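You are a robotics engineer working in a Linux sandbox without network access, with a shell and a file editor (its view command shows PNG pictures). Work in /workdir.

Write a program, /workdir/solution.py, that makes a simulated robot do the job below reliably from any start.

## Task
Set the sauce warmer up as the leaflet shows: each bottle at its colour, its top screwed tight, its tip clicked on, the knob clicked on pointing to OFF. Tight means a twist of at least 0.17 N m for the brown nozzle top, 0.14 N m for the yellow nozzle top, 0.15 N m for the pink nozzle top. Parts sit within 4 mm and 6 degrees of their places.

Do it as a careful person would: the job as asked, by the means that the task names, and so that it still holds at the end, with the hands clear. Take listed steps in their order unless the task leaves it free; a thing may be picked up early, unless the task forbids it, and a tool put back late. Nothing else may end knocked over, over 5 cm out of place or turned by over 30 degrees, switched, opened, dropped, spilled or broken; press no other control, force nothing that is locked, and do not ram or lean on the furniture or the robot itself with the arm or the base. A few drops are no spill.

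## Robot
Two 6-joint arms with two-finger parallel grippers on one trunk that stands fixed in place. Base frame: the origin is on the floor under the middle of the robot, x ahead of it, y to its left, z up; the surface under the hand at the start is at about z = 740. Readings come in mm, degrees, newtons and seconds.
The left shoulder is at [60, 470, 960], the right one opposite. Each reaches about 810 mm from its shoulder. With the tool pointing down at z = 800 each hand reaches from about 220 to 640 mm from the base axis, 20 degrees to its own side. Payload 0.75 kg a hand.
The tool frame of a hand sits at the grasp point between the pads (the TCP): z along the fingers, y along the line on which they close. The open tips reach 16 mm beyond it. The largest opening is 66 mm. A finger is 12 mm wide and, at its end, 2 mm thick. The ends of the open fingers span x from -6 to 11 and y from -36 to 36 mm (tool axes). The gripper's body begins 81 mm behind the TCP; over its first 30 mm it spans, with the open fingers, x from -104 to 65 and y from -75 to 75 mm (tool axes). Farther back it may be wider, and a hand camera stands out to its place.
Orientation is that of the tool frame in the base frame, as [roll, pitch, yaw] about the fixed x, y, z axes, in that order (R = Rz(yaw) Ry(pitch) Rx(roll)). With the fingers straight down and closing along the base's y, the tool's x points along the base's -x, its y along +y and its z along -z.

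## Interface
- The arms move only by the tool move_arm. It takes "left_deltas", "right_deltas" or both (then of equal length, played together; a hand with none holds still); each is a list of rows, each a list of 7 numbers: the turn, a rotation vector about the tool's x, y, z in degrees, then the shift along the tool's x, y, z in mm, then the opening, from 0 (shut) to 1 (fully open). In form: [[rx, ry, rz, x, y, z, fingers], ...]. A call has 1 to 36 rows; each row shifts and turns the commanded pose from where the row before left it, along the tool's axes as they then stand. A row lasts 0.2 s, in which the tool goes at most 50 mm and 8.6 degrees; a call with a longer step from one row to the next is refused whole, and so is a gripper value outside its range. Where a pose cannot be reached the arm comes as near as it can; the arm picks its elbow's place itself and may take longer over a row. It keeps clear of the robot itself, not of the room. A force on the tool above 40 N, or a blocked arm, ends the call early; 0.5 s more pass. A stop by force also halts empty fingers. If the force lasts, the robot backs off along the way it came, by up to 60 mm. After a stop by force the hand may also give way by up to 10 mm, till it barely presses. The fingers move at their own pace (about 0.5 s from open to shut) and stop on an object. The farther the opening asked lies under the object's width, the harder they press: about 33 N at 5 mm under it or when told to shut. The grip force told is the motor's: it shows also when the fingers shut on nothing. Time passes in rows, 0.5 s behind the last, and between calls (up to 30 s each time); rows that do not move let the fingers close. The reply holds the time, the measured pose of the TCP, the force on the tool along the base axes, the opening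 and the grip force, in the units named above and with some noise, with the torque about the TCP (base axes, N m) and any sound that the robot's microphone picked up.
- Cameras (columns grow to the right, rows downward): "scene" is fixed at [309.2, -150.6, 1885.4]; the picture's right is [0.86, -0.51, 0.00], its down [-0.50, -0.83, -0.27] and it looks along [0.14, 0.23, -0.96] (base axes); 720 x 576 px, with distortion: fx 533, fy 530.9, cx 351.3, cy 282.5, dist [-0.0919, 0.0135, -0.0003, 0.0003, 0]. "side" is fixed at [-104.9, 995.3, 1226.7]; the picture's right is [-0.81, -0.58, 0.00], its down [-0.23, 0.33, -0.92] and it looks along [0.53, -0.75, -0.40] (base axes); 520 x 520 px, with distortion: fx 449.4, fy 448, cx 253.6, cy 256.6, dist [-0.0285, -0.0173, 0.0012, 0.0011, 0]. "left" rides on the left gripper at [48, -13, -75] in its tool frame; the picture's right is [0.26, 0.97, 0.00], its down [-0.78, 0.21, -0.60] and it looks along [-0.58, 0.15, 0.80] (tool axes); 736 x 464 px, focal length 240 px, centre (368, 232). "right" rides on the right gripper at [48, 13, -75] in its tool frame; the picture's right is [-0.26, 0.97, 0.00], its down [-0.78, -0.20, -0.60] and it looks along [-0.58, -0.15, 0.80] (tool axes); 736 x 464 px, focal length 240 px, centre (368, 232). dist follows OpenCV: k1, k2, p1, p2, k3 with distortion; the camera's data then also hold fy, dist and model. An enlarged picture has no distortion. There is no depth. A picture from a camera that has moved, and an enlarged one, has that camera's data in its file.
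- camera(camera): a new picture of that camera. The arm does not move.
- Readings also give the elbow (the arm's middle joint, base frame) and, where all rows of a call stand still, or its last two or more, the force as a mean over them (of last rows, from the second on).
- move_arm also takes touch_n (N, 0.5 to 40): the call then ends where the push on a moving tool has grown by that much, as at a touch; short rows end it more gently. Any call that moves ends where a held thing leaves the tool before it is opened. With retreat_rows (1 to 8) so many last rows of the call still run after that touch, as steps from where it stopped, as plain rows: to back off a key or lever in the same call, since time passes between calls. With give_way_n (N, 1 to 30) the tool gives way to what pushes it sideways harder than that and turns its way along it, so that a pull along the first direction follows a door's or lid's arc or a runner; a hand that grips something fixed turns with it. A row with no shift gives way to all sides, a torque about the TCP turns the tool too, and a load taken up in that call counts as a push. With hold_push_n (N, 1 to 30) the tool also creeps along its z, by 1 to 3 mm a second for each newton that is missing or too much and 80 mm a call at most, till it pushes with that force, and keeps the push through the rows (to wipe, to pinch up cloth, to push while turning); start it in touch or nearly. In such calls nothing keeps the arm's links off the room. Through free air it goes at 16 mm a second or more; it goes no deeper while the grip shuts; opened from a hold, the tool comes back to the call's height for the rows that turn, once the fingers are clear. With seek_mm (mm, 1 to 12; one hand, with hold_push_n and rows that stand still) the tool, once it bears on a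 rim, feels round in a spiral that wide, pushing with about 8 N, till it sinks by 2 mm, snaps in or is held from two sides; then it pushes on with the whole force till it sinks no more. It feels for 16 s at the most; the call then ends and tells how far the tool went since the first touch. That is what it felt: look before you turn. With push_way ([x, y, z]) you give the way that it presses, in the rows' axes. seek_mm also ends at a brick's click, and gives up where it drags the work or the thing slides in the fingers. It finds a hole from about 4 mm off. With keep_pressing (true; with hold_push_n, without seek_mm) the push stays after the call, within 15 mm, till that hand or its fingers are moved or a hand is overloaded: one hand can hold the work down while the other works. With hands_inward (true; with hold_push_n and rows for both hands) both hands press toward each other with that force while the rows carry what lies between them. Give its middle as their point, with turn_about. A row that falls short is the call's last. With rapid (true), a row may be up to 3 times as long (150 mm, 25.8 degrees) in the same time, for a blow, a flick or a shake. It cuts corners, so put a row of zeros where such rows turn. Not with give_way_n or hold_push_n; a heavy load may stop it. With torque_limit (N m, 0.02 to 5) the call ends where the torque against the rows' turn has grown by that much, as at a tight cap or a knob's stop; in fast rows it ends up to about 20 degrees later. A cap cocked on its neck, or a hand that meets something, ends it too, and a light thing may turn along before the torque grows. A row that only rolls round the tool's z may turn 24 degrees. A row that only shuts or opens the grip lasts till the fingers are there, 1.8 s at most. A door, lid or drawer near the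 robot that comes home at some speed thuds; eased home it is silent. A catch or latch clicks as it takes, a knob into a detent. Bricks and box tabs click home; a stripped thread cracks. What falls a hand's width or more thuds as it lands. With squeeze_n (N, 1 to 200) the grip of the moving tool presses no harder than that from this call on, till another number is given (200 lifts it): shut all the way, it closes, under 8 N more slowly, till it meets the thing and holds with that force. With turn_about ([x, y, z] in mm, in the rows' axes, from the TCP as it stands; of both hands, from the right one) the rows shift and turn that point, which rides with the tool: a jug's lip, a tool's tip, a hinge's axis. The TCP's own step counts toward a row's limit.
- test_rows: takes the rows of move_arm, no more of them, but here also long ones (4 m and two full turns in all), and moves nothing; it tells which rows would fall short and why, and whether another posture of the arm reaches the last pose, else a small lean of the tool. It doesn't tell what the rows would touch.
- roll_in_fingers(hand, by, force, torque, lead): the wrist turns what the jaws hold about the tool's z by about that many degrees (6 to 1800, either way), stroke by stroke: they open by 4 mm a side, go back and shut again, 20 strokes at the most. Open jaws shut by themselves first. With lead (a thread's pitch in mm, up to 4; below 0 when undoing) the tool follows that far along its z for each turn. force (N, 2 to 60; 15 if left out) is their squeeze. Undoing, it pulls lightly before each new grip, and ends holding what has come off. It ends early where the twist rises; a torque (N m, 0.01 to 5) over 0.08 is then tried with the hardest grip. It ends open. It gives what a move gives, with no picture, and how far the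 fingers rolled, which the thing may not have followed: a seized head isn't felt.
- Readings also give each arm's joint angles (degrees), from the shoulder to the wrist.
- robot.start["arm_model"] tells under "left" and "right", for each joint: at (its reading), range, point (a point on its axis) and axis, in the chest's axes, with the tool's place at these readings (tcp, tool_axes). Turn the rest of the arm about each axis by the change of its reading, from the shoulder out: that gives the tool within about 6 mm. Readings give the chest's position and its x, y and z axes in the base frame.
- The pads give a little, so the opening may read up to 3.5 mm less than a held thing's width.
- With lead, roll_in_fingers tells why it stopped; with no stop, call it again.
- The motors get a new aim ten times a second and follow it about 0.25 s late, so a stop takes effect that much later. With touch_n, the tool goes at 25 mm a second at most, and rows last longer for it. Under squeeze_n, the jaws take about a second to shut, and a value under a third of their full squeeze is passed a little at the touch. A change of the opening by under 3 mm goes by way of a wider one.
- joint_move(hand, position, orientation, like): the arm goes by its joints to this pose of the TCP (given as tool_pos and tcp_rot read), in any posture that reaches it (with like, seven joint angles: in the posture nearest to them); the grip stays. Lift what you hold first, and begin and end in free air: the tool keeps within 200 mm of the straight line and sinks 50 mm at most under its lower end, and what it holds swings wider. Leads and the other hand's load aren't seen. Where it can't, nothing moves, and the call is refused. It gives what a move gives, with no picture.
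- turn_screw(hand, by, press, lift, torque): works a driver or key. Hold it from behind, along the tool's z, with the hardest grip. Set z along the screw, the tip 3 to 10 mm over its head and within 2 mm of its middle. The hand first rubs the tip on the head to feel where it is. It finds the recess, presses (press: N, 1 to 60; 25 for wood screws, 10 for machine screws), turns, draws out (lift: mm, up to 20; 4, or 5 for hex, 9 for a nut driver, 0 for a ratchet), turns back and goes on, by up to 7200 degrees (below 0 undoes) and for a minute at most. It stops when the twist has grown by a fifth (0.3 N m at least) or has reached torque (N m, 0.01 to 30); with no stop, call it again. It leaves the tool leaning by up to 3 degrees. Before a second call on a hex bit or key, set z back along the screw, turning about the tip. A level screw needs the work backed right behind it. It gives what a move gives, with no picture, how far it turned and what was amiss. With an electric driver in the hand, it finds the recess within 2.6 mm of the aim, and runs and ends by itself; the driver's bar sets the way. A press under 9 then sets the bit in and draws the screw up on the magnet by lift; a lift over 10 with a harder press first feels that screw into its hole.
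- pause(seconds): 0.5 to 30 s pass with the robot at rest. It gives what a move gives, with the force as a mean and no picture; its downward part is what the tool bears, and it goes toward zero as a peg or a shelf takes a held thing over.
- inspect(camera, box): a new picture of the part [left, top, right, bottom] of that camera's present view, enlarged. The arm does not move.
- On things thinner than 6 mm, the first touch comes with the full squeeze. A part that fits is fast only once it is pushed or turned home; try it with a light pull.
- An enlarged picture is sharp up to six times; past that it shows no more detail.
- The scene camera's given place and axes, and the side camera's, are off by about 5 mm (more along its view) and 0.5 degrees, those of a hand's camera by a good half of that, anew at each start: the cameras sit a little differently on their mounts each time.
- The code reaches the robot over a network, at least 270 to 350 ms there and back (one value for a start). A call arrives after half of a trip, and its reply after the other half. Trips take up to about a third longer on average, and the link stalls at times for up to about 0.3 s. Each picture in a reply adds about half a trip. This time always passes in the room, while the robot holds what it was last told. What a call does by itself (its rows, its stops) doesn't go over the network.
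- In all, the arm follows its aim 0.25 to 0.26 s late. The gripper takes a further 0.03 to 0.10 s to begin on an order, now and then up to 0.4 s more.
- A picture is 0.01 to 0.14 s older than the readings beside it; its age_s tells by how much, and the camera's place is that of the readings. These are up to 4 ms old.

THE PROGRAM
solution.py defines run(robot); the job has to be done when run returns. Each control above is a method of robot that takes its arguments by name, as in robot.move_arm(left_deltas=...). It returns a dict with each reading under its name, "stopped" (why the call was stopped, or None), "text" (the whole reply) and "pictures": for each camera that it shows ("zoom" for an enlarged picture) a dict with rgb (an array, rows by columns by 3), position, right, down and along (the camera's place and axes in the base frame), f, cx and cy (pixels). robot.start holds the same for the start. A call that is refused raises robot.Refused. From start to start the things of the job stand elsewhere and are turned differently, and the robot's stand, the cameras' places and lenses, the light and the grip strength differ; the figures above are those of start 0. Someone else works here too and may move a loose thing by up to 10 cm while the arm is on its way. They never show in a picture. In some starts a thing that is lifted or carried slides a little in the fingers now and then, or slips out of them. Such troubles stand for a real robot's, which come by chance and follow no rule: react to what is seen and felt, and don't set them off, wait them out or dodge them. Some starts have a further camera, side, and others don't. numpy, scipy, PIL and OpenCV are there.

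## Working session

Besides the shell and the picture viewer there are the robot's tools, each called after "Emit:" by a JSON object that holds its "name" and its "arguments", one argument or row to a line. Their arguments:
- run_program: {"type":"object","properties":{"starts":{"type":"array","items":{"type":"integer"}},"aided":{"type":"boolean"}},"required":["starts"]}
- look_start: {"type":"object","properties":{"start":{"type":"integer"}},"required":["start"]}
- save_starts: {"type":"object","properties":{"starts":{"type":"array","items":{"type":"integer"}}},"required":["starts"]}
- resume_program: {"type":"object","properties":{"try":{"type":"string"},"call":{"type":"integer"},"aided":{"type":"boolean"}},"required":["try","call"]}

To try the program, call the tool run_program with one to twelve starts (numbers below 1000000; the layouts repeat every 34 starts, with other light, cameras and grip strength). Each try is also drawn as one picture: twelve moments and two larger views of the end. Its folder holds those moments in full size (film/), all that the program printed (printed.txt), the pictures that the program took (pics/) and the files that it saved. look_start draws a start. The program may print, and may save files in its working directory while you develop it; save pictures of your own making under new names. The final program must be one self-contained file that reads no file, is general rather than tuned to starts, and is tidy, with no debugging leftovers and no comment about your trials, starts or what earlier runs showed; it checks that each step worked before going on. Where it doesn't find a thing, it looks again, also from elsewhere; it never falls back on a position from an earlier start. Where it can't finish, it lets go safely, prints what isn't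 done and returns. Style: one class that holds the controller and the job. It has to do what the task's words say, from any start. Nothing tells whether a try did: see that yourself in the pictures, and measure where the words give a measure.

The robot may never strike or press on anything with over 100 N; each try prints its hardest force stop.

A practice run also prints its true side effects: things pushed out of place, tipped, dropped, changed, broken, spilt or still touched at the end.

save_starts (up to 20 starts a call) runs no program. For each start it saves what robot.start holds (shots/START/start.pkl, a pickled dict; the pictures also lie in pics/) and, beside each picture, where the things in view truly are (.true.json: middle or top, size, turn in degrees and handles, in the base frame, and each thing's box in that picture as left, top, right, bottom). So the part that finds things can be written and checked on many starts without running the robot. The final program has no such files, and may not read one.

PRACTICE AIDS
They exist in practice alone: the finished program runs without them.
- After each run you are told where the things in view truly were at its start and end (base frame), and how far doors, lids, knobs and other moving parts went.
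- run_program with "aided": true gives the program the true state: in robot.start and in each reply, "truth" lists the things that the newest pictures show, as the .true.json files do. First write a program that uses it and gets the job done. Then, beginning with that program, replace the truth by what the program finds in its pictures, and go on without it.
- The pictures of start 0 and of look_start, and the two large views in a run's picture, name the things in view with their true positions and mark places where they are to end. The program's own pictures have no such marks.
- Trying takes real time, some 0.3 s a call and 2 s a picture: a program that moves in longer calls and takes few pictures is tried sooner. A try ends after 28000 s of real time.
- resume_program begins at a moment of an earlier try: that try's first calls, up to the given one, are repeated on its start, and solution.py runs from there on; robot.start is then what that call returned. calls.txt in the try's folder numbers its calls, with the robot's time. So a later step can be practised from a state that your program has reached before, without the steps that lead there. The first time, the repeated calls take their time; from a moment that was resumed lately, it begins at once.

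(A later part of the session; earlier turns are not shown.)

```bash
cd /workdir && cat src/d_see.py
```

```text
from c_parts import *  #DEV


# ----------------------------------------------------------------------------------------------
# Pictures
# ----------------------------------------------------------------------------------------------
def make_view(picture, white):
    axes = np.c_[picture["right"], picture["down"], picture["along"]]
    return SimpleNamespace(image=picture["rgb"].astype(np.float32) / np.float32(white),
                           f=float(picture["f"]), fy=float(picture.get("fy", picture["f"])),
                           cx=float(picture["cx"]) - 0.5, cy=float(picture["cy"]) - 0.5,
                           dist=[float(k) for k in picture.get("dist", ())][:2], layers={},
                           told=pose(picture["position"], Rotation.from_matrix(axes).as_matrix()))


def white_of(picture):
    """The colour cast of a camera, from the bright and nearly grey pixels of a whole picture."""
    pixels = picture["rgb"].reshape(-1, 3).astype(float) + 1
    pixels = pixels[(pixels.min(1) > 0.55 * pixels.max(1)) & (pixels.max(1) < 248)]
    pixels = pixels[pixels[:, 1] >= np.percentile(pixels[:, 1], 75)]
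    return np.median(pixels / pixels[:, :1], axis=0)


def project(view, points):
    """Pixels of points given in the camera's frame; what lies behind it falls far outside."""
    depth = np.maximum(points[..., 2], 1.0)
    x, y = points[..., 0] / depth, points[..., 1] / depth
    if view.dist:
        r2 = np.minimum(x * x + y * y, 1.5)
        gain = 1 + r2 * (view.dist[0] + view.dist[1] * r2)
        x, y = x * gain, y * gain
    return np.stack([view.f * x + view.cx, view.fy * y + view.cy], axis=-1)


def sample(image, pixels):
    return cv2.remap(image, pixels.astype(np.float32, copy=False), None, cv2.INTER_LINEAR)


def nudged(T, step, about):
    """T after a turn step[:3] about the point `about` and a shift step[3:], in its own axes."""
    R = rot(step[:3])
    return T @ pose(about + step[3:] - R @ about, R)


def step_to(T, other, about):
    """The step that nudges T onto another pose."""
    change = inv(T) @ other
    return np.r_[rotvec(change[:3, :3]), apply(change, about) - about]


def visible_edges(view, body, T, blockers):
    """The body's edge samples that the picture shows. T and the blockers' poses are in the
    camera's frame. Gives the points, their pixels and outward normals there, and the silhouette."""
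    eye = inv(T)[:3, 3]
    points, tangents, outward, seen, silhouette = outline_from(body, eye)
    placed = apply(T, points)
    pixels = project(view, placed)
    seen = seen & ~hidden(body, points, eye, -0.3)
    whole = max(seen.sum(), 0.4 * len(seen))
    seen &= np.all((pixels > 3) & (pixels < np.array(view.image.shape[1::-1]) - 4), axis=1)
    for other, where, margin in blockers:
        back = inv(where)
        seen[seen] = ~hidden(other, apply(back, placed[seen]), back[:3, 3], margin)
    along = unit(project(view, apply(T, points + 0.1 * tangents)) - pixels)
    lengths = np.linalg.norm(np.cross(tangents, unit(eye - points)), axis=1)
    normals = along[:, ::-1] * [1, -1]
    away = project(view, apply(T, points + 0.1 * outward)) - pixels
    normals *= np.where(np.sum(normals * away, axis=1) < 0, -1, 1)[:, None]
    return SimpleNamespace(points=points[seen], tangents=tangents[seen], pixels=pixels[seen],
                           normals=normals[seen], silhouette=silhouette[seen], lengths=lengths[seen],
                           index=np.flatnonzero(seen),  #DEV
                           share=seen.sum() / whole)


def contrast(change, brightness):
    """How strong a colour change is, with a change of hue counting more than one of shade."""
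    relative = change / (brightness + 25)
    shade = relative.mean(-1, keepdims=True)
    return np.sqrt(shade[..., 0] ** 2 + 3 * np.sum((relative - shade) ** 2, axis=-1))


def edge_peaks(view, seen, reach, stride):
    """Places (pixels along the normal) and strengths of the picture's edges near each sample."""
    steps = np.arange(-math.ceil(reach / stride) - 3, math.ceil(reach / stride) + 4) * stride
    pixels = seen.pixels[:, None] + steps[:, None] * seen.normals[:, None]
    side = (seen.normals[:, ::-1] * [stride, -stride])[:, None]
    colours = sum(sample(view.image, pixels + k * side) for k in (-1.5, -0.5, 0.5, 1.5)) / 4
    change = colours[:, 2:] - colours[:, :-2]
    strength = contrast(change, cv2.blur(colours, (5, 1))[:, 1:-1])[:, 1:-1]
    size = contrast(change, colours.mean(1, keepdims=True))
    before, here, after = size[:, :-2], size[:, 1:-1], size[:, 2:]
    peak = (here > before) & (here >= after)
    shift = 0.5 * (after - before) / np.maximum(2 * here - before - after, 1e-6)
    inside = np.all((pixels > 2) & (pixels < np.array(view.image.shape[1::-1]) - 3), axis=2)
    strength = strength ** 2 / (strength ** 2 + 0.07 ** 2) * (0.7 + np.minimum(strength, 0.3))
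    return steps[2:-2] + np.where(peak, shift, 0) * stride, strength * (peak & inside[:, 2:-2])


def fit_edges(view, body, T, spread, reach, blockers=(), prior=None):
    """Fits the body's pose in the camera's frame to the picture's edges, starting from T.
    spread: six likely steps away from prior, as columns; reach: how far to look (mm).
    Gives the pose, what the picture tells of it (information matrix) and the share of edges met."""
    prior, stiffness = T if prior is None else prior, np.linalg.inv(spread @ spread.T)
    scale = view.f / max(apply(T, body.middle)[2], 40.0)
    stride = float(np.clip(scale / 6, 1, 2))
    fine = max(0.7, 0.17 * scale)
    result = SimpleNamespace(pose=T, information=np.zeros((6, 6)), support=0.0, share=0.0)
    for width in np.geomspace(max(reach * scale / 2, 2 * fine), fine, 4):
        seen = visible_edges(view, body, T, blockers)
        if len(seen.points) < 12:
            return result
        places, strengths = edge_peaks(view, seen, 2.5 * width + 2, stride)
        rows = np.arange(len(places))
        for _ in range(4):
            def offsets(step):
                pixels = project(view, apply(nudged(T, step, body.middle), seen.points))
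                return np.sum((pixels - seen.pixels) * seen.normals, axis=1)
            now = offsets(np.zeros(6))
            J = np.stack([(offsets(step) - now) * 1e4 for step in np.eye(6) * 1e-4], axis=1)
            likely = strengths * np.exp(-0.5 * ((places - now[:, None]) / width) ** 2)
            best = likely.argmax(1)
            weights = likely[rows, best] * seen.lengths
            information = J.T @ (J * weights[:, None]) / (2 * width) ** 2
            pull = J.T @ (weights * (places[rows, best] - now)) / (2 * width) ** 2
            pull += stiffness @ step_to(T, prior, body.middle)
            T = nudged(T, np.linalg.solve(information + stiffness, pull), body.middle)
    return SimpleNamespace(pose=T, information=information, support=weights.sum() / seen.lengths.sum(),
                           seen=seen, weights=weights / seen.lengths, found=seen.pixels + seen.normals * places[rows, best][:, None],  #DEV
                           share=seen.share)


def edge_field(image, blur):
    """For each pixel the direction of the edges near it, as the cosine and sine of twice the angle;
    a clean edge gives about 1."""
    smooth = cv2.GaussianBlur(image, (0, 0), 0.7)
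    slopes = []
    for dx in (1, 0):
        relative = cv2.Sobel(smooth, cv2.CV_32F, dx, 1 - dx, scale=0.25) / (smooth + 25)
        shade = relative.mean(2, keepdims=True)
        slopes.append(0.58 * shade + 1.7 * (relative - shade))
    gx, gy = slopes
    field = np.dstack([np.sum(gx * gx - gy * gy, axis=2), np.sum(2 * gx * gy, axis=2)])
    size = np.linalg.norm(field, axis=2)
    field /= (cv2.dilate(size, np.ones((3, 3))) + 0.06 ** 2)[..., None]
    return cv2.GaussianBlur(field, (0, 0), blur) * math.hypot(blur, 1)


def placed_at(poses, points):
    """Points under many poses at once: poses x points x 3."""
    poses = poses.astype(np.float32)
    return np.float32(points) @ poses[:, :3, :3].transpose(0, 2, 1) + poses[:, None, :3, 3]


def edge_match(view, field, poses, points, tangents):
    """How well each edge sample meets an edge of the picture, under each pose; also its pixel."""
    pixels = project(view, placed_at(poses, points))
    along = project(view, placed_at(poses, points + tangents)) - pixels
    x, y = along[..., 0], along[..., 1]
    found = sample(field, pixels)
    match = (found[..., 0] * (y * y - x * x) - found[..., 1] * 2 * x * y) / (x * x + y * y + 1e-9)
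    return np.clip(match, -0.3, 1), pixels


def reduced(view, factor):
    """The same view with a smaller picture."""
    if factor >= 1:
        return view
    image = cv2.resize(view.image, None, fx=factor, fy=factor, interpolation=cv2.INTER_AREA)
    return SimpleNamespace(**{**vars(view), "image": image, "f": view.f * factor,
                              "fy": view.fy * factor, "cx": (view.cx + 0.5) * factor - 0.5,
                              "cy": (view.cy + 0.5) * factor - 0.5})


def colour_map(image, colour):
    """How much each pixel looks like a part of this colour, from 0 to 1."""
    hue, saturation, value = cv2.split(cv2.cvtColor(image + 3, cv2.COLOR_RGB2HSV))
    if colour == "black":
        coarse = cv2.resize(value, (32, 24), interpolation=cv2.INTER_AREA)
        around = cv2.resize(cv2.dilate(coarse, np.ones((5, 5))), value.shape[::-1])
        return np.clip((0.72 - value / around) / 0.2, 0, 1) * np.clip((0.28 - saturation) / 0.12, 0, 1)
    middle, width, pale = {"red": (3, 11, 0.2), "brown": (16, 13, 0.1), "yellow": (39, 14, 0.18),
                           "pink": (-19, 14, 0.15)}[colour]
    hue = wrap(hue, 360)
    off = np.abs(hue - middle)
    if colour in ("yellow", "pink"):                # where red is burnt out, the true hue is redder
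        off = np.where(image[..., 0] > 240, np.minimum(off, np.abs(0.6 * hue - middle)), off)
    return np.clip((width - off) / 5, 0, 1) * np.clip((saturation - pale) / 0.15, 0, 1)


def layer(view, zoom, what):
    """The view reduced by about `zoom`, and its edge field (what = None) or a colour's map."""
    step = int(np.clip(round(-2 * math.log2(zoom)), 0, 8))
    if (step, "view") not in view.layers:
        view.layers[step, "view"] = reduced(view, 2 ** (-step / 2))
    small = view.layers[step, "view"]
    if (step, what) not in view.layers:
        view.layers[step, what] = (colour_map(small.image, what) if what
                                   else edge_field(small.image, 1.0))
    return small, view.layers[step, what]


def free_mask(view, blockers):
    """1 where none of the blockers (poses in the camera's frame) covers the picture."""
    mask = np.ones(view.image.shape[:2], np.float32)
    for body, where, _ in blockers:
        for solid in body.solids:
            pixels = np.clip(project(view, apply(where, solid)), -2e4, 2e4).astype(np.int32)
            cv2.fillConvexPoly(mask, cv2.convexHull(pixels), 0)
    return cv2.erode(mask, np.ones((9, 9)))


def in_sight(points, blockers):
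    """Which points none of the blockers hides (all in the camera's frame)."""
    clear, rays = np.ones(len(points), bool), unit(points)
    for body, where, margin in blockers:
        middle, back = apply(where, body.middle), inv(where)
        near = clear & (middle @ middle - (rays @ middle) ** 2 < body.bound ** 2)
        clear[near] = ~hidden(body, apply(back, points[near]), back[:3, 3], margin)
    return clear


def rate(view, name, poses, step, blockers=None):
    """How well the part fits the picture at each pose (camera's frame, about `step` mm apart), and
    how much of it is in view. With blockers the poses lie close together and what hides the part
    is allowed for; without, they may lie anywhere on the table."""
    body, colour = shape_of(name), colour_of(name)
    core, ring = body.core, body.ring
    if blockers is None:
        eye = [400, 0, 500] if body.profile.size else [0, -300, 3000]
        points, tangents, _, seen, silhouette = outline_from(body, np.array(eye, float))
        seen = np.flatnonzero(silhouette if body.profile.size else seen)
        seen = seen[::math.ceil(len(seen) / (16 if body.profile.size else 48))]
        points, tangents, share = points[seen], tangents[seen], 1.0
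        depth = np.percentile(np.linalg.norm(poses[:, :3, 3], axis=1), 20) * 0.8
    else:
        T = poses[len(poses) // 2]
        seen = visible_edges(view, body, T, blockers)
        points, tangents, share = seen.points, seen.tangents, seen.share
        depth = max(apply(T, body.middle)[2], 60)
        if len(points) < 10:
            return np.zeros(len(poses)), np.zeros(len(poses))
    zoom = 1.6 * depth / (step * view.f)
    small, field = layer(view, zoom, None)
    free = cv2.resize(view.free, small.image.shape[1::-1], interpolation=cv2.INTER_AREA)
    match, pixels = edge_match(small, field, poses, points, tangents)
    shown = sample(free, pixels)
    score = np.sum(match * shown, axis=1) / (shown.sum(1) + 2)
    if colour:
        pixels = project(small, placed_at(poses, np.vstack([core, ring])))
        clear = sample(free, pixels)
        tone = sample(layer(view, zoom, colour)[1], pixels) * clear
        inner, outer = (tone[:, part].sum(1) / (clear[:, part].sum(1) + 0.3)
                        for part in (slice(len(core)), slice(len(core), None)))
        weight = 0.55 if body.profile.size else 0.25
        score = (1 - weight) * score + weight * (inner - 0.7 * outer)
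    return score, shown.mean(1) * share


def scattered(body, T, spread, count):
    """Poses strewn round T by about `spread` (six steps as columns), with T itself in the middle."""
    steps = np.random.default_rng(0).normal(size=(count, 6)) @ spread.T
    steps[count // 2] = 0
    poses = turns(steps[:, :3])
    poses[:, :3, 3] = body.middle + steps[:, 3:] - poses[:, :3, :3] @ body.middle
    return T @ poses


def fit_part(view, name, T, spread, blockers):
    """Fits a part that lies within about twice `spread` of T: from the starts that look best and,
    as long as that helps a poor fit, from all round it."""
    def merit(fit):
        return fit.support - 0.01 * np.sum(np.linalg.solve(spread, step_to(T, fit.pose, body.middle)) ** 2)

    body = shape_of(name)
    poses = scattered(body, T, spread, 2001)
    step = np.abs(spread[3:]).max() / 3
    starts = np.argsort(-rate(view, name, poses, step, blockers)[0])[[0, 1, 3, 8]]
    best = max((fit_edges(view, body, poses[k], spread, 1 + step, blockers, T) for k in (1000, *starts)),
               key=merit)
    for radius in (1.5, 3.0, 1.5):
        if 0 < best.support < 0.72:
            best = max([best] + [fit_edges(view, body, best.pose @ pose(shift), spread, 1, blockers, T)
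                                 for shift in level(circle(radius, 8), 0)], key=merit)
    return best


def pointing(view, T):
    """The knob's pose, turned round if its white mark lies on the other half of the bar."""
    mark = grid((-0.6, 0.6), (5, 7, 9, 11), (26,))
    ahead, behind = (sample(view.image, project(view, apply(T, mark * [1, s, 1]))[None]).mean()
                     for s in (1, -1))
    return T if ahead > behind else T @ pose(rotation=rot_z(math.pi))


def other_colour(view, name, T):
    """Whether what stands at T shows another of the three colours than this part's."""
    if colour_of(name) not in COLOURS:
        return False
    pixels = sample(view.image, project(view, apply(T, shape_of(name).core))[None])
    tones = {colour: colour_map(pixels, colour).mean() for colour in COLOURS}
    return max(tones.values()) > tones[colour_of(name)] + 0.5


def upright(places):
    """Poses on the table from rows of x, y and yaw."""
    poses = spins(places[:, 2])
    poses[:, :2, 3], poses[:, 2, 3] = places[:, :2], TABLE
    return poses


def tumbled(name, places, rng):
    """Poses over places (x, y, yaw) of a part that has fallen: level, on its side or aslant."""
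    count, body = len(places), shape_of(name)
    tilts = rng.normal(size=(count, 3)) * (22 * DEG, 18 * DEG, 0) * (rng.random((count, 3)) < 0.4)
    tilts[:, int(bool(body.profile.size))] += rng.choice(LYING[kind_of(name)], count) * DEG
    poses = upright(places) @ np.float32(turns(tilts))
    if name == "knob":
        poses = poses @ spins(rng.uniform(0, 2 * math.pi, count))
    poses[:, :2, 3] -= (poses[:, :3, :3] @ body.middle)[:, :2]
    return poses


def relief(where):
    """The heights of the table and the things on it, as a picture of a pixel a mm from RELIEF_CORNER."""
    heights = np.full((1800, 1000), TABLE, np.float32)
    solids = [apply(T, solid) for name, T in where.items() if name != "leaflet"
              for solid in shape_of(name).solids]
    for solid in sorted(solids, key=lambda corners: corners[:, 2].max()):
        outline = cv2.convexHull(np.int32(np.round(solid[:, :2] - RELIEF_CORNER)))
        cv2.fillConvexPoly(heights, outline, solid[:, 2].max())
    return heights


def buried(heights, body, poses):
    """How deep the body lies in the relief under each pose; below 0 it floats."""
    points = body.edges[::math.ceil(len(body.edges) / 70), :3]
    depths = []
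    for first in range(0, len(poses), 8000):
        placed = placed_at(poses[first:first + 8000], points)
        under = cv2.remap(heights, placed[..., :2] - RELIEF_CORNER, None, cv2.INTER_NEAREST)
        depths.append(np.max(under - placed[..., 2], axis=1))
    return np.concatenate(depths)
```

```bash
cd /workdir && cat src/e_ctrl.py
```

```text
from d_see import *  #DEV


# ----------------------------------------------------------------------------------------------
# The controller and the job
# ----------------------------------------------------------------------------------------------
MOST_EXTRA = np.radians([0.4, 1.5, 1.2, 0.6, 0.8, 0.6])
YIELD = np.radians([0, 0.4, 0.3, 4.0, 1.4, 0]) / 1000        # a joint's give under 1 N mm
STAND_FRONT, STAND_TOP, WALL = 180.0, 835.0, 850.0
TABLE_AREA = ((225, 800), (-560, 800))
PARK = {"left": pose([270, 520, 1090], tool_down(0)), "right": pose([270, -470, 1090], tool_down(0))}
TUCKED = pose([225, -190, 1110], tool_down(55 * DEG))
PARTS = (["pan", "plate"] + [f"{colour} {kind}" for kind in ("bottle", "top", "tip")
                             for colour in COLOURS] + ["knob"])
LOOK_GAP = {"pan": 22, "plate": 25, "bottle": 20, "top": 70, "tip": 45, "knob": 50}
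TRIALS = [rot_z(k * 137.5 * DEG)[:, 0] * 1.1 * math.sqrt(k) for k in range(6)]
SPIRAL = np.array([rot_z(k * 45 * DEG)[:, 0] * (1 + k / 8) for k in range(64)]).reshape(4, 16, 3)
LONG_STROKE, SHORT_STROKE = np.linspace(-140, 140, 36) * DEG, np.linspace(-20, 20, 11) * DEG
LEANS = [0 * UP] + [rot_z(k * 60 * DEG)[:, 0] * 11 * DEG for k in range(6)]
STROKE_OPENING = 52.0
CRAMPED = 50.0                                               # the cost of a pose with hardly any room
SURE = 0.5                                                   # the share of edges met in a sure fit


class SauceWarmerJob:
    """Finds the parts, corrects the arms' readings by what the cameras see, and assembles."""

    def __init__(self, robot):
        self.robot = robot
        self.reading = robot.start
        self.white = {camera: white_of(p) for camera, p in robot.start["pictures"].items()}
        self.offsets = {hand: np.zeros(6) for hand in HANDS}        # true less read joint angles
        self.mounts = {camera: np.zeros(6) for camera in HANDS + ("scene",)}
        self.aim = {hand: None for hand in HANDS}                   # the commanded pose, if known
        self.ways = {hand: np.zeros(6) for hand in HANDS}           # how each joint last turned
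        self.extra = {hand: np.zeros((2, 6)) for hand in HANDS}     # lag learnt, back and forth
        self.jaws = {hand: FULL_OPENING for hand in HANDS}          # the opening asked for
        self.where = {}                                             # part: its pose
        self.held = {}                                              # hand: (part, pose in the tool)
        self.fallen = {}                                            # part astray: its last pose
        self.heard = ""                                             # the sounds since last cleared
        self.holes = {}                                             # colour: its hole, from -1 to 1
        self.missed = []                                            # (part, place where it wasn't)
        self.fitted = []                                            # parts in the warmer
        self.turned = {}                                            # top not yet tight: its turn
        self.home = None                                            # the warmer's place, while aside
        self.retrying = False

    # ------------------------------------------------------------------ readings and plain moves
    def joints(self, hand):
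        """The arm's true joint angles."""
        read = np.radians(self.reading[hand + "_joint angles"])[[0, 1, 3, 4, 5, 6]]
        read *= [-1, 1, 1, -1, 1, -1] if hand == "left" else 1
        J = jacobian(hand, read)[:3]
        miss = self.reading[hand + "_tool_pos"] - forward(hand, read)[:3, 3]
        return read + J.T @ np.linalg.solve(J @ J.T + 1e3 * np.eye(3), miss) + self.offsets[hand]

    def tool(self, hand):
        return forward(hand, self.joints(hand))

    def opening(self, hand):
        return self.reading[hand + "_opening"]

    def command(self, hand, q, push=0.0):
        """The pose to command for true joint angles and a downward push (N): the joints sag, trail
        by their friction and give under the load."""
        _, _, points = forward(hand, q, True)
        out = np.linalg.norm((points[3] - points[0])[:2])
        sag = np.radians([0, -0.003 * out, -0.25, 0, 0, 0])
        friction = np.radians([0.1, 0.2 + 0.0018 * out, 0.35, 0.1, 0.18, 0.18])
        ways, (back, forth) = self.ways[hand], self.extra[hand]
        lag = sag + ways * friction + ((1 - ways) * back + (1 + ways) * forth) / 2
        return forward(hand, q - self.offsets[hand] + lag - push * YIELD * jacobian(hand, q)[2])

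    def relax(self, hand):
        """Commands the pose that holds the arm where it is, which ends any push."""
        self.ways[hand][:] = 0
        aim = self.command(hand, self.joints(hand))
        angles = Rotation.from_matrix(aim[:3, :3]).as_euler("xyz", degrees=True)
        try:
            self.reading = self.robot.joint_move(hand=hand, position=aim[:3, 3].tolist(),
                                                 orientation=angles.tolist(),
                                                 like=self.reading[hand + "_joint angles"])
            self.aim[hand] = aim
        except self.robot.Refused as refusal:  #DEV
            self.trace("   NOTE relax refused", refusal)  #DEV
#KEEP        except self.robot.Refused:
            if self.aim[hand] is None:
                self.aim[hand] = forward(hand, self.joints(hand) - self.offsets[hand])

    def lose(self, hand):
        """Notes that the held part has slipped out of the fingers, and where."""
        name, grip = self.held.pop(hand)
        self.aim[hand] = None
        if name == "housing":
            self.where[name] = self.tool(hand) @ grip
        else:
            self.fallen[name] = self.tool(hand) @ grip
        self.trace("LOST", name, self.tool(hand) @ grip)  #DEV
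        raise RuntimeError(f"the {name} slipped out of the {hand} hand")

    def send(self, hand, steps, **options):
        """Plays steps (a turn in degrees and a shift, in the tool's axes); tells why it stopped."""
        rows = [[float(v) for v in step] + [self.jaws[hand] / FULL_OPENING] for step in steps]
        for first in range(0, len(rows), 36):
            self.reading = self.robot.move_arm(**{hand + "_deltas": rows[first:first + 36]}, **options)
            self.heard += " ".join(line for line in self.reading["text"].splitlines()
                                   if line.startswith("heard"))
            self.noted(hand)  #DEV
            if self.reading["stopped"]:
                break
        if "left the tool" in (self.reading["stopped"] or "") and hand in self.held:
            self.lose(hand)
        if self.reading["stopped"] or "out of reach" in self.reading["text"]:
            self.aim[hand] = None
        elif self.aim[hand] is not None:
            for row in rows:
                self.aim[hand] = self.aim[hand] @ pose(row[3:6], rot(np.radians(row[:3])))
        return self.reading["stopped"]

    def follow(self, hand, path, rest=2, learn=0.0, push=0.0, since=None, **options):
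        """Moves through joint angles, a row each, from the present ones or those of `since`;
        `learn` takes that share of the miss to heart."""
        if self.aim[hand] is None:
            self.relax(hand)
        before, aim, steps = self.joints(hand) if since is None else since, self.aim[hand], []
        for q, force in zip(path, np.broadcast_to(push, len(path))):
            turning = np.clip(np.abs(q - before) / (0.04 * DEG) - 0.5, 0, 1)
            self.ways[hand] += (np.sign(q - before) - self.ways[hand]) * turning
            step = inv(aim) @ self.command(hand, q, force)
            turn, shift = rotvec(step[:3, :3]), step[:3, 3]
            count = int(max(np.linalg.norm(turn) / (8.5 * DEG), np.linalg.norm(shift) / 49)) + 1
            steps += [np.r_[turn / DEG, rot(-turn * k / count) @ shift] / count for k in range(count)]
            before, aim = q, aim @ step
        stopped = self.send(hand, steps + [np.zeros(6)] * rest, **options)
        if self.aim[hand] is not None:
            shares = np.clip(1 + np.outer((-1, 1), self.ways[hand]), 0, 1)
            self.extra[hand] = np.clip(self.extra[hand] + learn * shares * (before - self.joints(hand)),
                                       -MOST_EXTRA, MOST_EXTRA)
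        return stopped

    def set_jaws(self, hand, opening, **options):
        self.jaws[hand] = min(opening, FULL_OPENING)
        self.send(hand, np.zeros((3, 6)), **options)

    @staticmethod
    def straight(hand, start, goal, count):
        """Joint angles along the straight line between two poses (None where out of reach)."""
        turn = rotvec(start[:3, :3].T @ goal[:3, :3])
        return [inverse(hand, pose(start[:3, 3] + s * (goal[:3, 3] - start[:3, 3]),
                                   start[:3, :3] @ rot(s * turn)))
                for s in np.arange(1, count + 1) / count]

    def glide(self, hand, goal, pace=12.0, **options):
        """Moves the tool straight to a pose, `pace` mm a row."""
        start = self.tool(hand)
        step = inv(start) @ goal
        length = max(np.linalg.norm(step[:3, 3]), 150 * np.linalg.norm(rotvec(step[:3, :3])))
        path = self.straight(hand, start, goal, int(length / pace) + 1)
        stopped = self.follow(hand, [q for q in path if q is not None], **options)
        if stopped:
            raise RuntimeError(f"the {hand} arm was {stopped}")

    def settle(self, hand, goal, within=0.7, height=2.0, tries=5):
        """Corrects the tool's pose until it reads right, leaving small errors to the light joints."""
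        for attempt in range(tries + 1):
            q = self.joints(hand)
            now = forward(hand, q)
            miss = np.r_[goal[:3, 3] - now[:3, 3], rotvec(goal[:3, :3] @ now[:3, :3].T)]
            self.trace("settle", miss[:3], miss[3:] / DEG)  #DEV
            level_right = abs(miss[2]) < height and np.linalg.norm(miss[3:]) < (0.6 + within / 2) * DEG
            if (level_right and np.linalg.norm(miss[:2]) < within) or attempt == tries:
                break
            weights = np.r_[3, 3, 0.6, [2 / DEG] * 3]
            moving = [0, 3, 4, 5] if level_right and np.linalg.norm(miss[:2]) < 2.5 else list(range(6))
            J = jacobian(hand, q)[:, moving] * weights[:, None]
            q[moving] += np.linalg.solve(J.T @ J + np.eye(len(moving)) * (0.3 / DEG) ** 2,
                                         J.T @ (miss * weights))
            if self.follow(hand, [q], learn=0.7):
                break
        return np.linalg.norm(miss[:2])

    # ------------------------------------------------------------------ clear paths
    def reach(self, hand, T, bend=28.0):
        """Joint angles for a pose that lies well within the arm's range, else None."""
        q = inverse(hand, T)
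        if q is None or q[2] - UPPER_BEND < bend * DEG or q[4] < 14 * DEG:
            return None
        read = q - self.offsets[hand]
        return q if np.all((read > JOINT_LOW) & (read < JOINT_HIGH)) else None

    def arm_balls(self, hand, q, opening, load=None):
        """Balls round the arm, the hand and its load (a part and its pose in the tool)."""
        T, _, points = forward(hand, q, True)
        balls = hand_balls(opening)
        if load:
            body = shape_of(load[0])
            skin = apply(load[1], np.vstack([body.corners[::2], body.edges[::4, :3]]))
            balls = np.vstack([balls, np.c_[skin, np.ones(len(skin))]])
        forearm = points[2] + np.outer(np.linspace(0, 0.9, 7), points[3] - points[2])
        return np.vstack([np.c_[apply(T, balls[:, :3]), balls[:, 3]], np.c_[forearm, np.full(7, 34)]])

    def clearance(self, balls, ignore=(), where=None):
        """The least gap between balls and the things round them, the table's top aside."""
        points, radii = balls[:, :3], balls[:, 3]
        gap = np.min(np.minimum(np.maximum(points[:, 0] - STAND_FRONT, points[:, 2] - STAND_TOP),
                                WALL - points[:, 0]) - radii)
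        for name, T in (where or self.where).items():
            if name not in ignore:
                body = shape_of(name)
                local = (points - T[:3, 3]) @ T[:3, :3]
                near = np.linalg.norm(local - body.middle, axis=1) - radii - body.bound < min(gap, 60)
                if near.any():
                    gap = min(gap, np.min(distance(body, local[near]) - radii[near]))
        return min(gap, 60.0)

    def raised(self, hand, T, height):
        """The pose lifted to a height, and drawn in toward the shoulder as far as that needs."""
        inward = unit((SHOULDER[hand] - T[:3, 3]) * [1, 1, 0])
        for pull in range(0, 300, 10):
            lifted = shifted(T, UP * max(height - T[2, 3], 0) + inward * pull)
            if height <= T[2, 3] or self.reach(hand, lifted, 20) is not None:
                return lifted
        return T

    def route(self, hand, goal):
        """Joint angles up, across and down to the goal, no higher than it takes to keep clear."""
        start = self.tool(hand)
        opening = max(self.jaws[hand], self.opening(hand))

        def gap_at(q):
            balls = self.arm_balls(hand, q, opening, self.held.get(hand))
            return min(self.clearance(balls), np.min(balls[:, 2] - balls[:, 3]) - TABLE + 12)

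        ends = [(T[:3, 3], gap_at(q)) for T, q in ((start, self.joints(hand)),
                                                   (goal, inverse(hand, goal)))]
        best = (-np.inf, None)
        for height in np.arange(min(start[2, 3], goal[2, 3]), 1200, 30):
            first, last = self.raised(hand, start, height), self.raised(hand, goal, height)
            up, down = (self.straight(hand, a, b, int(np.linalg.norm((a - b)[:3, 3]) / 15) + 1)
                        for a, b in ((start, first), (last, goal)))
            if any(q is None for q in up + down):
                continue
            across = inverse(hand, last) - up[-1]
            count = int(np.max(np.abs(across) * [600, 600, 400, 200, 200, 120]) / 15) + 1
            path = up + [up[-1] + across * k / count for k in range(1, count + 1)] + down
            worst = 0.0
            for q in path:
                at = forward(hand, q)[:3, 3]
                wanted = min([25.0] + [min(gap, 8) - 1 + 0.3 * np.linalg.norm((at - end)[:2])
                                       for end, gap in ends])
                worst = min(worst, gap_at(q) - wanted)
                if worst <= best[0]:
                    break
            best = max(best, (worst, path), key=lambda pair: pair[0])
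            if worst >= 0:
                break
        if best[0] < -15:
            raise RuntimeError(f"the {hand} arm has no clear way")
        return np.array([self.joints(hand)] + best[1])

    def travel(self, hand, goal, pace=42.0):
        """Takes the tool to a pose by a clear route, starting and stopping gently."""
        other = HANDS[hand == "left"]
        if goal is not PARK[hand] and np.linalg.norm((self.tool(other) - PARK[other])[:3, 3]) > 60:
            self.travel(other, PARK[other])
        path = self.route(hand, goal)
        poses = [forward(hand, q) for q in path]
        rows = np.cumsum([0] + [max(np.linalg.norm((a - b)[:3, 3]) / pace, 1e-6,
                                    np.linalg.norm(rotvec(a[:3, :3].T @ b[:3, :3])) / (8.2 * DEG))
                                for a, b in zip(poses, poses[1:])])
        count = math.ceil(rows[-1]) + 3
        speeds = np.minimum(1, np.minimum(np.arange(1, count + 1) / 3, np.arange(count, 0, -1) / 4) ** 1.3)
        times = np.cumsum(speeds) / speeds.sum() * rows[-1]
        stopped = self.follow(hand, np.array([np.interp(times, rows, angles) for angles in path.T]).T)
        if stopped:
            raise RuntimeError(f"the {hand} arm was {stopped}")
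```

```bash
cd /workdir && cat src/f_look.py
```

```text
from e_ctrl import *  #DEV
class SauceWarmerJob(SauceWarmerJob):  #DEV

    # ------------------------------------------------------------------ looking
    def look(self, camera, around=None):
        """A new view; `around` (points in the base frame) asks for an enlarged one of them."""
        if around is None:
            picture = self.robot.camera(camera=camera)["pictures"][camera]
        else:
            whole = make_view(self.robot.start["pictures"][camera], 1)
            whole.camera, whole.read = camera, self.joints(camera) - self.offsets[camera]
            size = np.array(whole.image.shape[1::-1])
            pixels = np.clip(project(whole, apply(inv(self.eye(whole)), around)), 0, size)
            half = size / 2 * np.clip(np.max((np.ptp(pixels, axis=0) + 24) / size), 1 / 5, 0.95)
            middle = np.clip((pixels.min(0) + pixels.max(0)) / 2, half, size - half)
            box = [int(v) for v in np.r_[middle - half, middle + half]]
            picture = self.robot.inspect(camera=camera, box=box)["pictures"]["zoom"]
        view = make_view(picture, self.white[camera])
        view.camera, view.read = camera, None
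        if camera in HANDS:
            view.read = inverse(camera, view.told @ inv(MOUNT[camera]))
            view.fingers = fingers_shape(self.opening(camera))
        view.free = free_mask(view, self.own_fingers(view))
        if camera not in HANDS:
            balls = np.vstack([self.arm_balls(hand, self.joints(hand), FULL_OPENING) for hand in HANDS])
            for middle, radius in zip(apply(inv(view.told), balls[:, :3]), balls[:, 3] + 12):
                if middle[2] > radius:
                    cv2.circle(view.free, project(view, middle).astype(int).tolist(),
                               int(radius * view.f / middle[2]), 0, -1)
        return view

    def mount(self, camera):
        return nudged(MOUNT[camera], self.mounts[camera], np.zeros(3))

    def eye(self, view):
        """Where the camera truly was."""
        if view.camera in HANDS:
            return forward(view.camera, view.read + self.offsets[view.camera]) @ self.mount(view.camera)
        return nudged(view.told, self.mounts[view.camera], np.zeros(3))

    def own_fingers(self, view):
        return [(view.fingers, inv(self.mount(view.camera)), 1.5)] if view.camera in HANDS else []

    def blockers(self, view, name):
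        """All that may hide a part in this view, in the camera's frame."""
        back = inv(self.eye(view))
        found = self.own_fingers(view)
        found += [(shape_of(other), back @ T, -0.5 if other in self.fitted + ["housing"] else 1.5)
                  for other, T in self.where.items() if other != name]
        if self.held.get(view.camera, (name,))[0] != name:
            other, grip = self.held[view.camera]
            found.append((shape_of(other), inv(self.mount(view.camera)) @ grip, 1.5))
        return found

    def rate_poses(self, name, views, poses, step, exact):
        """How well the part, at each of the poses, fits all the views together. Exact rating is for
        poses that lie close together."""
        body = shape_of(name)
        total, weights = np.zeros(len(poses)), np.zeros(len(poses))
        middles = placed_at(poses, body.middle[None])[:, 0]
        for view in views:
            back, blockers = inv(self.eye(view)), self.blockers(view, name)
            ahead = apply(back, middles)
            inside = np.abs(project(view, ahead) / view.image.shape[1::-1] - 0.5).max(1) < 0.6
            if not exact and body.bound < 40:
                inside[inside] = in_sight(ahead[inside], blockers)
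            inside = np.flatnonzero(inside | (exact and inside.any()))
            for first in range(0, len(inside), 8000):
                some = inside[first:first + 8000]
                seen = np.float32(back) @ poses[some]
                if body.profile.size and not exact:
                    to_eye = -np.einsum("nij,ni->nj", seen[:, :3, :3], seen[:, :3, 3])
                    seen = seen @ spins(np.arctan2(to_eye[:, 1], to_eye[:, 0]))
                score, shown = rate(view, name, seen, step, blockers if exact else None)
                total[some] += score * shown ** 2
                weights[some] += shown ** 2
        return total / (weights + 0.15 + 0.04 * len(views))

    def search(self, name, views, area=TABLE_AREA):
        """The likeliest pose of a part that stands on the table within an area, and its score."""
        body = shape_of(name)
        step = float(np.clip(body.radius / 3.5, 4, 12 if body.radius > 150 else 10))
        turn = 1.3 * step / body.radius
        yaws = [0.0] if body.profile.size else np.arange(0, body.period, turn)
        if name == "leaflet":
            yaws = np.arange(-120 * DEG, -60 * DEG, turn)
        places = np.stack(np.meshgrid(*(np.arange(*span, step) for span in area), yaws), -1).reshape(-1, 3)
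        for other, T in self.where.items():
            if other != name and other not in self.fitted:
                feet = apply(inv(T), level(places, TABLE))
                span = np.abs(shape_of(other).corners).max(0) * (0.8 if shape_of(other).profile.size else 1)
                places = places[np.any(np.abs(feet) > span, axis=1)]
        misses = np.zeros(len(places))
        for other, place in self.missed:
            misses += (other == name) & (np.linalg.norm(places[:, :2] - place[:2], axis=1) < 2.5 * step)
        places = places[misses < 2]
        scores = self.rate_poses(name, views, upright(places), step, False)
        near = np.linspace(-1, 1, 7)
        yaws = np.arange(-15, 16) * 12 * DEG if name == "knob" else near * turn if body.period else [0.0]
        best = (0.0, None)
        for _ in range(6):
            place = places[scores.argmax()]
            same = np.linalg.norm(places[:, :2] - place[:2], axis=1) < 3 * step
            scores[same & (np.abs(wrap(places[:, 2] - place[2], body.period or 1)) < 3 * turn)] = -1
            close = upright(place + grid(near * step, near * step, yaws))
            rated = self.rate_poses(name, views, close, step / 2.5, True)
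            if rated.max() > best[0]:
                best = (float(rated.max()), close[rated.argmax()].astype(float))
        for view in views:
            view.layers.clear()
        self.trace("search", name, round(best[0], 2), best[1])  #DEV
        return best

    def search_fallen(self, name, views, area, last):
        """The likeliest pose, and its score, of a part that may lie any way up on the table or on
        other things, most likely near its last pose."""
        body, rng, count = shape_of(name), np.random.default_rng(len(self.missed)), 80000
        step = float(np.clip(body.radius / 3.5, 4, 10))
        heights = relief({other: T for other, T in self.where.items() if other != name})
        strewn = rng.normal(size=(count, 3)) * (35, 35, math.pi if body.profile.size else 0.25)
        places = np.vstack([strewn + np.r_[apply(last, body.middle)[:2], yaw_of(last)],
                            rng.uniform(*np.transpose([*area, (0, 2 * math.pi)]), (count, 3))])
        poses = tumbled(name, places, rng)
        poses[:, 2, 3] += buried(heights, body, poses)
        scores = self.rate_poses(name, views, poses, step, False)
        ends = placed_at(poses, body.middle + np.array([0 * UP, body.bound / 2 * UP]))
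        alike = [other for other in PARTS if kind_of(other) == kind_of(name) and other not in self.fitted]
        starts = [self.seat(other) for other in alike if holder_of(other) in self.fitted + ["housing"]]
        for _ in range(16):
            starts.append(poses[scores.argmax()].astype(float))
            scores[np.abs(ends - ends[scores.argmax()]).max((1, 2)) < 1.5 * step] = -1
        best = (0.0, None)
        for T in starts:
            for size in (0.8, 0.5, 0.3, 0.15):
                spread = np.diag([1 / body.bound] * 2 + [bool(body.period) / body.radius] + [1] * 3)
                close = scattered(body, T, size * step * spread, 401)
                rated = self.rate_poses(name, views, close, max(size, 0.4) * step, True)
                T = close[rated.argmax()]
            depth = buried(cv2.erode(heights, np.ones((11, 11))), body, T[None])[0]
            depth = min(buried(cv2.dilate(heights, np.ones((11, 11))), body, T[None])[0], max(depth, 0))
            seated = any(np.abs(T - seat)[:3, 3].max() < 6 for seat in starts[:-16])
            score = rated.max() - (0 if seated else 0.01 * max(abs(depth) - 4, 0))
            self.candidate(score, rated.max(), depth, T)  #DEV
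            best = max(best, (score, T), key=lambda pair: pair[0])
        self.trace("search fallen", name, round(best[0], 2), best[1])  #DEV
        return best

    # ------------------------------------------------------------------ survey and calibration
    def calibrate(self, sightings, fingers):
        """Finds the joints' offsets, the cameras' mounts and the parts' places that agree best with
        the sightings (view, part, its fit) and with where each hand's camera sees its fingers."""
        names = sorted({name for _, name, _ in sightings})
        places = {name: self.where[name] for name in names}
        noise = np.diag(np.r_[[0.15 * DEG] * 3, [0.5] * 3] ** 2)

        def root(information):
            values, vectors = np.linalg.eigh(np.linalg.solve(np.eye(6) + information @ noise, information))
            return (vectors * np.sqrt(np.maximum(values, 0))).T

        roots = [root(fit.information) for _, _, fit in sightings]
        finger_roots = {hand: 3 * root(fit.information) for hand, fit in fingers.items()}
        offset = np.radians([1.2, 0.6, 0.8, 3, 1.5, 3])
        mount = np.r_[[0.2 * DEG] * 3, [2.5] * 3]
        scale = np.r_[offset, offset, mount, mount, [0.4 * DEG] * 3, 4, 4, 8,
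                      np.tile([0.3, 30, 30], len(names))]

        def misfit(fit, expected, about):
            D = inv(fit.pose) @ expected
            return np.r_[(D[[2, 0, 1], [1, 2, 0]] - D[[1, 2, 0], [2, 0, 1]]) / 2, apply(D, about) - about]

        def residuals(x):
            values = x * scale
            self.offsets = dict(zip(HANDS, values[:12].reshape(2, 6)))
            self.mounts = dict(zip(HANDS + ("scene",), values[12:30].reshape(3, 6)))
            for name, (yaw, dx, dy) in zip(names, values[30:].reshape(-1, 3)):
                turn = rot_z(yaw if shape_of(name).period else 0)
                self.where[name] = places[name] @ pose([dx, dy, 0], turn)
            backs = {id(view): view for view, _, _ in sightings}
            backs = {key: inv(self.eye(view)) for key, view in backs.items()}
            misses = [R @ misfit(fit, backs[id(view)] @ self.where[name], shape_of(name).middle)
                      for R, (view, name, fit) in zip(roots, sightings)]
            misses += [finger_roots[hand] @ misfit(fit, inv(self.mount(hand)), fit.about)
                       for hand, fit in fingers.items()]
            misses = np.array(misses)
            sizes = np.sum(misses ** 2, axis=1, keepdims=True) / 9 + 1e-9
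            return np.r_[(misses * np.sqrt(np.log1p(sizes) / sizes)).ravel(), x]

        start = np.concatenate(list(self.offsets.values()) + list(self.mounts.values())
                               + [np.zeros(3 * len(names))]) / scale
        result = least_squares(residuals, start, method="lm", max_nfev=25 * len(start), ftol=1e-4)
        residuals(result.x)
        self.trace("calibrate", len(sightings), round(result.cost, 1), *[np.degrees(v) for v in self.offsets.values()], *[v[3:] for v in self.mounts.values()])  #DEV

    def fit_fingers(self, views):
        """Where the open fingers stand in a hand's camera: they alone stay sharp in the mean picture."""
        view = SimpleNamespace(**{**vars(views[0]), "image": sum(v.image for v in views) / len(views)})
        nominal = inv(MOUNT[view.camera])
        fits = [fit_edges(view, view.fingers, nominal @ pose(shift), np.diag([0.25 * DEG] * 3 + [4] * 3),
                          6, prior=nominal) for shift in grid((-3, 0, 3), (-3, 0, 3), (0,))]
        fit = max(fits, key=lambda f: f.support)
        fit.about = view.fingers.middle
        back = nominal @ inv(fit.pose)
        self.mounts[view.camera] = np.r_[rotvec(back[:3, :3]), back[:3, 3]]
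        self.trace("fingers", view.camera, fit.support, back[:3, 3])  #DEV
        return fit

    def first_sighting(self, view, housing):
        """Finds the housing in the view of a hand whose true turn isn't known yet."""
        tool = forward(view.camera, view.read)
        poses = turns(grid(*[np.arange(-9, 9.1, 1.2) * DEG] * 2, np.arange(-9, 10, 1.5) * DEG))
        poses[len(poses) // 2] = np.eye(4)
        poses = inv(self.mount(view.camera)) @ poses @ (inv(tool) @ housing)
        score, shown = rate(view, "housing", poses, 7, self.own_fingers(view))
        fits = [fit_edges(view, SHAPES["housing"], poses[k], np.diag([0.05] * 3 + [15] * 3), 7,
                          self.own_fingers(view)) for k in np.argsort(-score * shown ** 0.3)[:16:2]]
        return max(fits, key=lambda f: f.support)

    def sightings(self, views, names, reach):
        found = []
        for view, name in itertools.product(views, names):
            T = inv(self.eye(view)) @ self.where[name]
            if T[2, 3] > 50 and shape_of(name).radius * view.f > 7 * np.linalg.norm(T[:3, 3]):
                fit = fit_edges(view, shape_of(name), T, np.diag([0.3 * DEG] * 3 + [1] * 3) * reach,
                                reach, self.blockers(view, name))
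                if fit.support > 0.5 and fit.share > 0.5:
                    found.append((view, name, fit))
        return found

    def vantage(self, hand, point, distance_from, swing=0.0, lowest=0.0, short=0.0):
        """A clear pose from which the hand's camera sees a point, as nearly from above as may be;
        the tool points `short` of it."""
        heading = math.atan2(*(point - SHOULDER[hand])[1::-1])
        point = point - short * rot_z(heading + swing)[:, 0]
        for back, tilt in itertools.product(distance_from + np.arange(0, 400, 50), range(0, 56, 8)):
            R = tool_down(heading + swing, tilt * DEG, heading)
            T = pose(point - back * R[:, 2], R)
            q = self.reach(hand, T, 35)
            if (q is not None and T[2, 3] > lowest
                    and self.clearance(self.arm_balls(hand, q, FULL_OPENING, self.held.get(hand))) > 25):
                return T
        raise RuntimeError(f"the {hand} hand finds no place to look from")

    def tour(self, hand, shift=(0, 0, 0)):
        """Views of the hand's half of the table."""
        side = 1 if hand == "left" else -1
        views = []
        for x, y, z, heading, tilt in ((330, 20, 1030, -25, 0), (400, 0, 1060, -5, 24),
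                                       (490, 130, 1070, -75, 14), (430, 250, 1070, 0, 26),
                                       (480, 340, 1050, 50, 4), (340, 290, 1030, 0, 0)):
            y += 70 + (110 if hand == "left" and y > 200 else 0)
            self.travel(hand, pose(np.array([x, side * y, z]) + shift,
                                   tool_down(side * heading * DEG, tilt * DEG)))
            views.append(self.look(hand))
        return views

    def read_labels(self, views):
        """Gives each colour the hole behind its label."""
        tones = np.zeros((3, 3))
        for view, hole in itertools.product(views, (-1, 0, 1)):
            label = grid(-35 + HOLE_PITCH * hole + np.arange(-30, 31, 4), (-57, -53, -49), (83.7,))
            pixels = project(view, apply(inv(self.eye(view)) @ self.where["housing"], label))[None]
            tones[hole + 1] += [np.mean(colour_map(sample(view.image, pixels), colour)
                                        * sample(view.free, pixels)) for colour in COLOURS]
        order = max(itertools.permutations(range(3)), key=lambda holes: tones[holes, range(3)].sum())
        self.holes = {colour: hole - 1 for colour, hole in zip(COLOURS, order)}
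        self.trace("labels", tones, self.holes)  #DEV

    def sight_warmer(self, clues, toured):
        """Has both hands look at where the clues (views) show the housing. Gives their sightings of
        it, in those views and the first of their tours, if they do see it there."""
        self.where = {}
        housing = self.search("housing", clues)[1]
        if housing is None:
            return []
        self.where["housing"], close = housing, []
        for hand in HANDS[::-1]:
            close += [view for view in toured if view.camera == hand][:2]
            for swing, back in ((-30, 230), (25, 260)):
                self.travel(hand, self.vantage(hand, apply(housing, [0, 0, 84]), back, swing * DEG, 1020))
                close.append(self.look(hand))
        both_ways = [(T, [self.first_sighting(view, T) for view in close])
                     for T in (housing, housing @ pose(rotation=rot_z(math.pi)))]
        for _, fits in both_ways: self.trace("first", np.array([f.support for f in fits]), np.array([f.share for f in fits]))  #DEV
        self.where["housing"], fits = max(both_ways, key=lambda way: sum(f.support for f in way[1]))
        best = np.reshape([fit.support for fit in fits], (2, 4)).max(1).repeat(4)
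        return [(view, "housing", fit) for view, fit, most in zip(close, fits, best)
                if best.min() > 0.5 and fit.support > 0.72 * most and fit.share > 0.4]

    def survey(self):
        """Finds all parts, and with them the errors of the arms' readings and the cameras' mounts."""
        fingers, overviews, views = {}, [], []
        for hand in HANDS:
            own = self.tour(hand)
            fingers[hand] = self.fit_fingers(own)
            for view in own:
                view.free = free_mask(view, self.own_fingers(view))
            views += own
        for aside in (PARK["right"], TUCKED):
            self.travel("right", aside)
            overviews.append(self.look("scene"))
        close = self.sight_warmer(overviews, views) or self.sight_warmer(overviews + views, views)
        if not close:
            raise RuntimeError("the warmer is nowhere to be seen")
        overview = max(overviews, key=lambda view: view.free.sum())
        views += [overview] + [view for view, _, _ in close if all(view is not v for v in views)]
        self.calibrate(close + self.sightings([overview], ["housing"], 8), fingers)
        large = ["leaflet", "plate", "pan"] + [f"{colour} bottle" for colour in COLOURS[::-1]]
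        middling = [f"{colour} top" for colour in COLOURS[::-1]] + ["knob"]
        for names, reach in ((large, 7), (middling, 4), ([f"{c} tip" for c in COLOURS[::-1]], 0)):
            for name in names:
                score, T = self.search(name, views)
                if score > 0.25:
                    self.where[name] = T
            if reach:
                self.calibrate(self.sightings(views, list(self.where), reach), fingers)
        self.read_labels(views)
        if getattr(self, "log", None) is not None: self.views = views  #DEV
```

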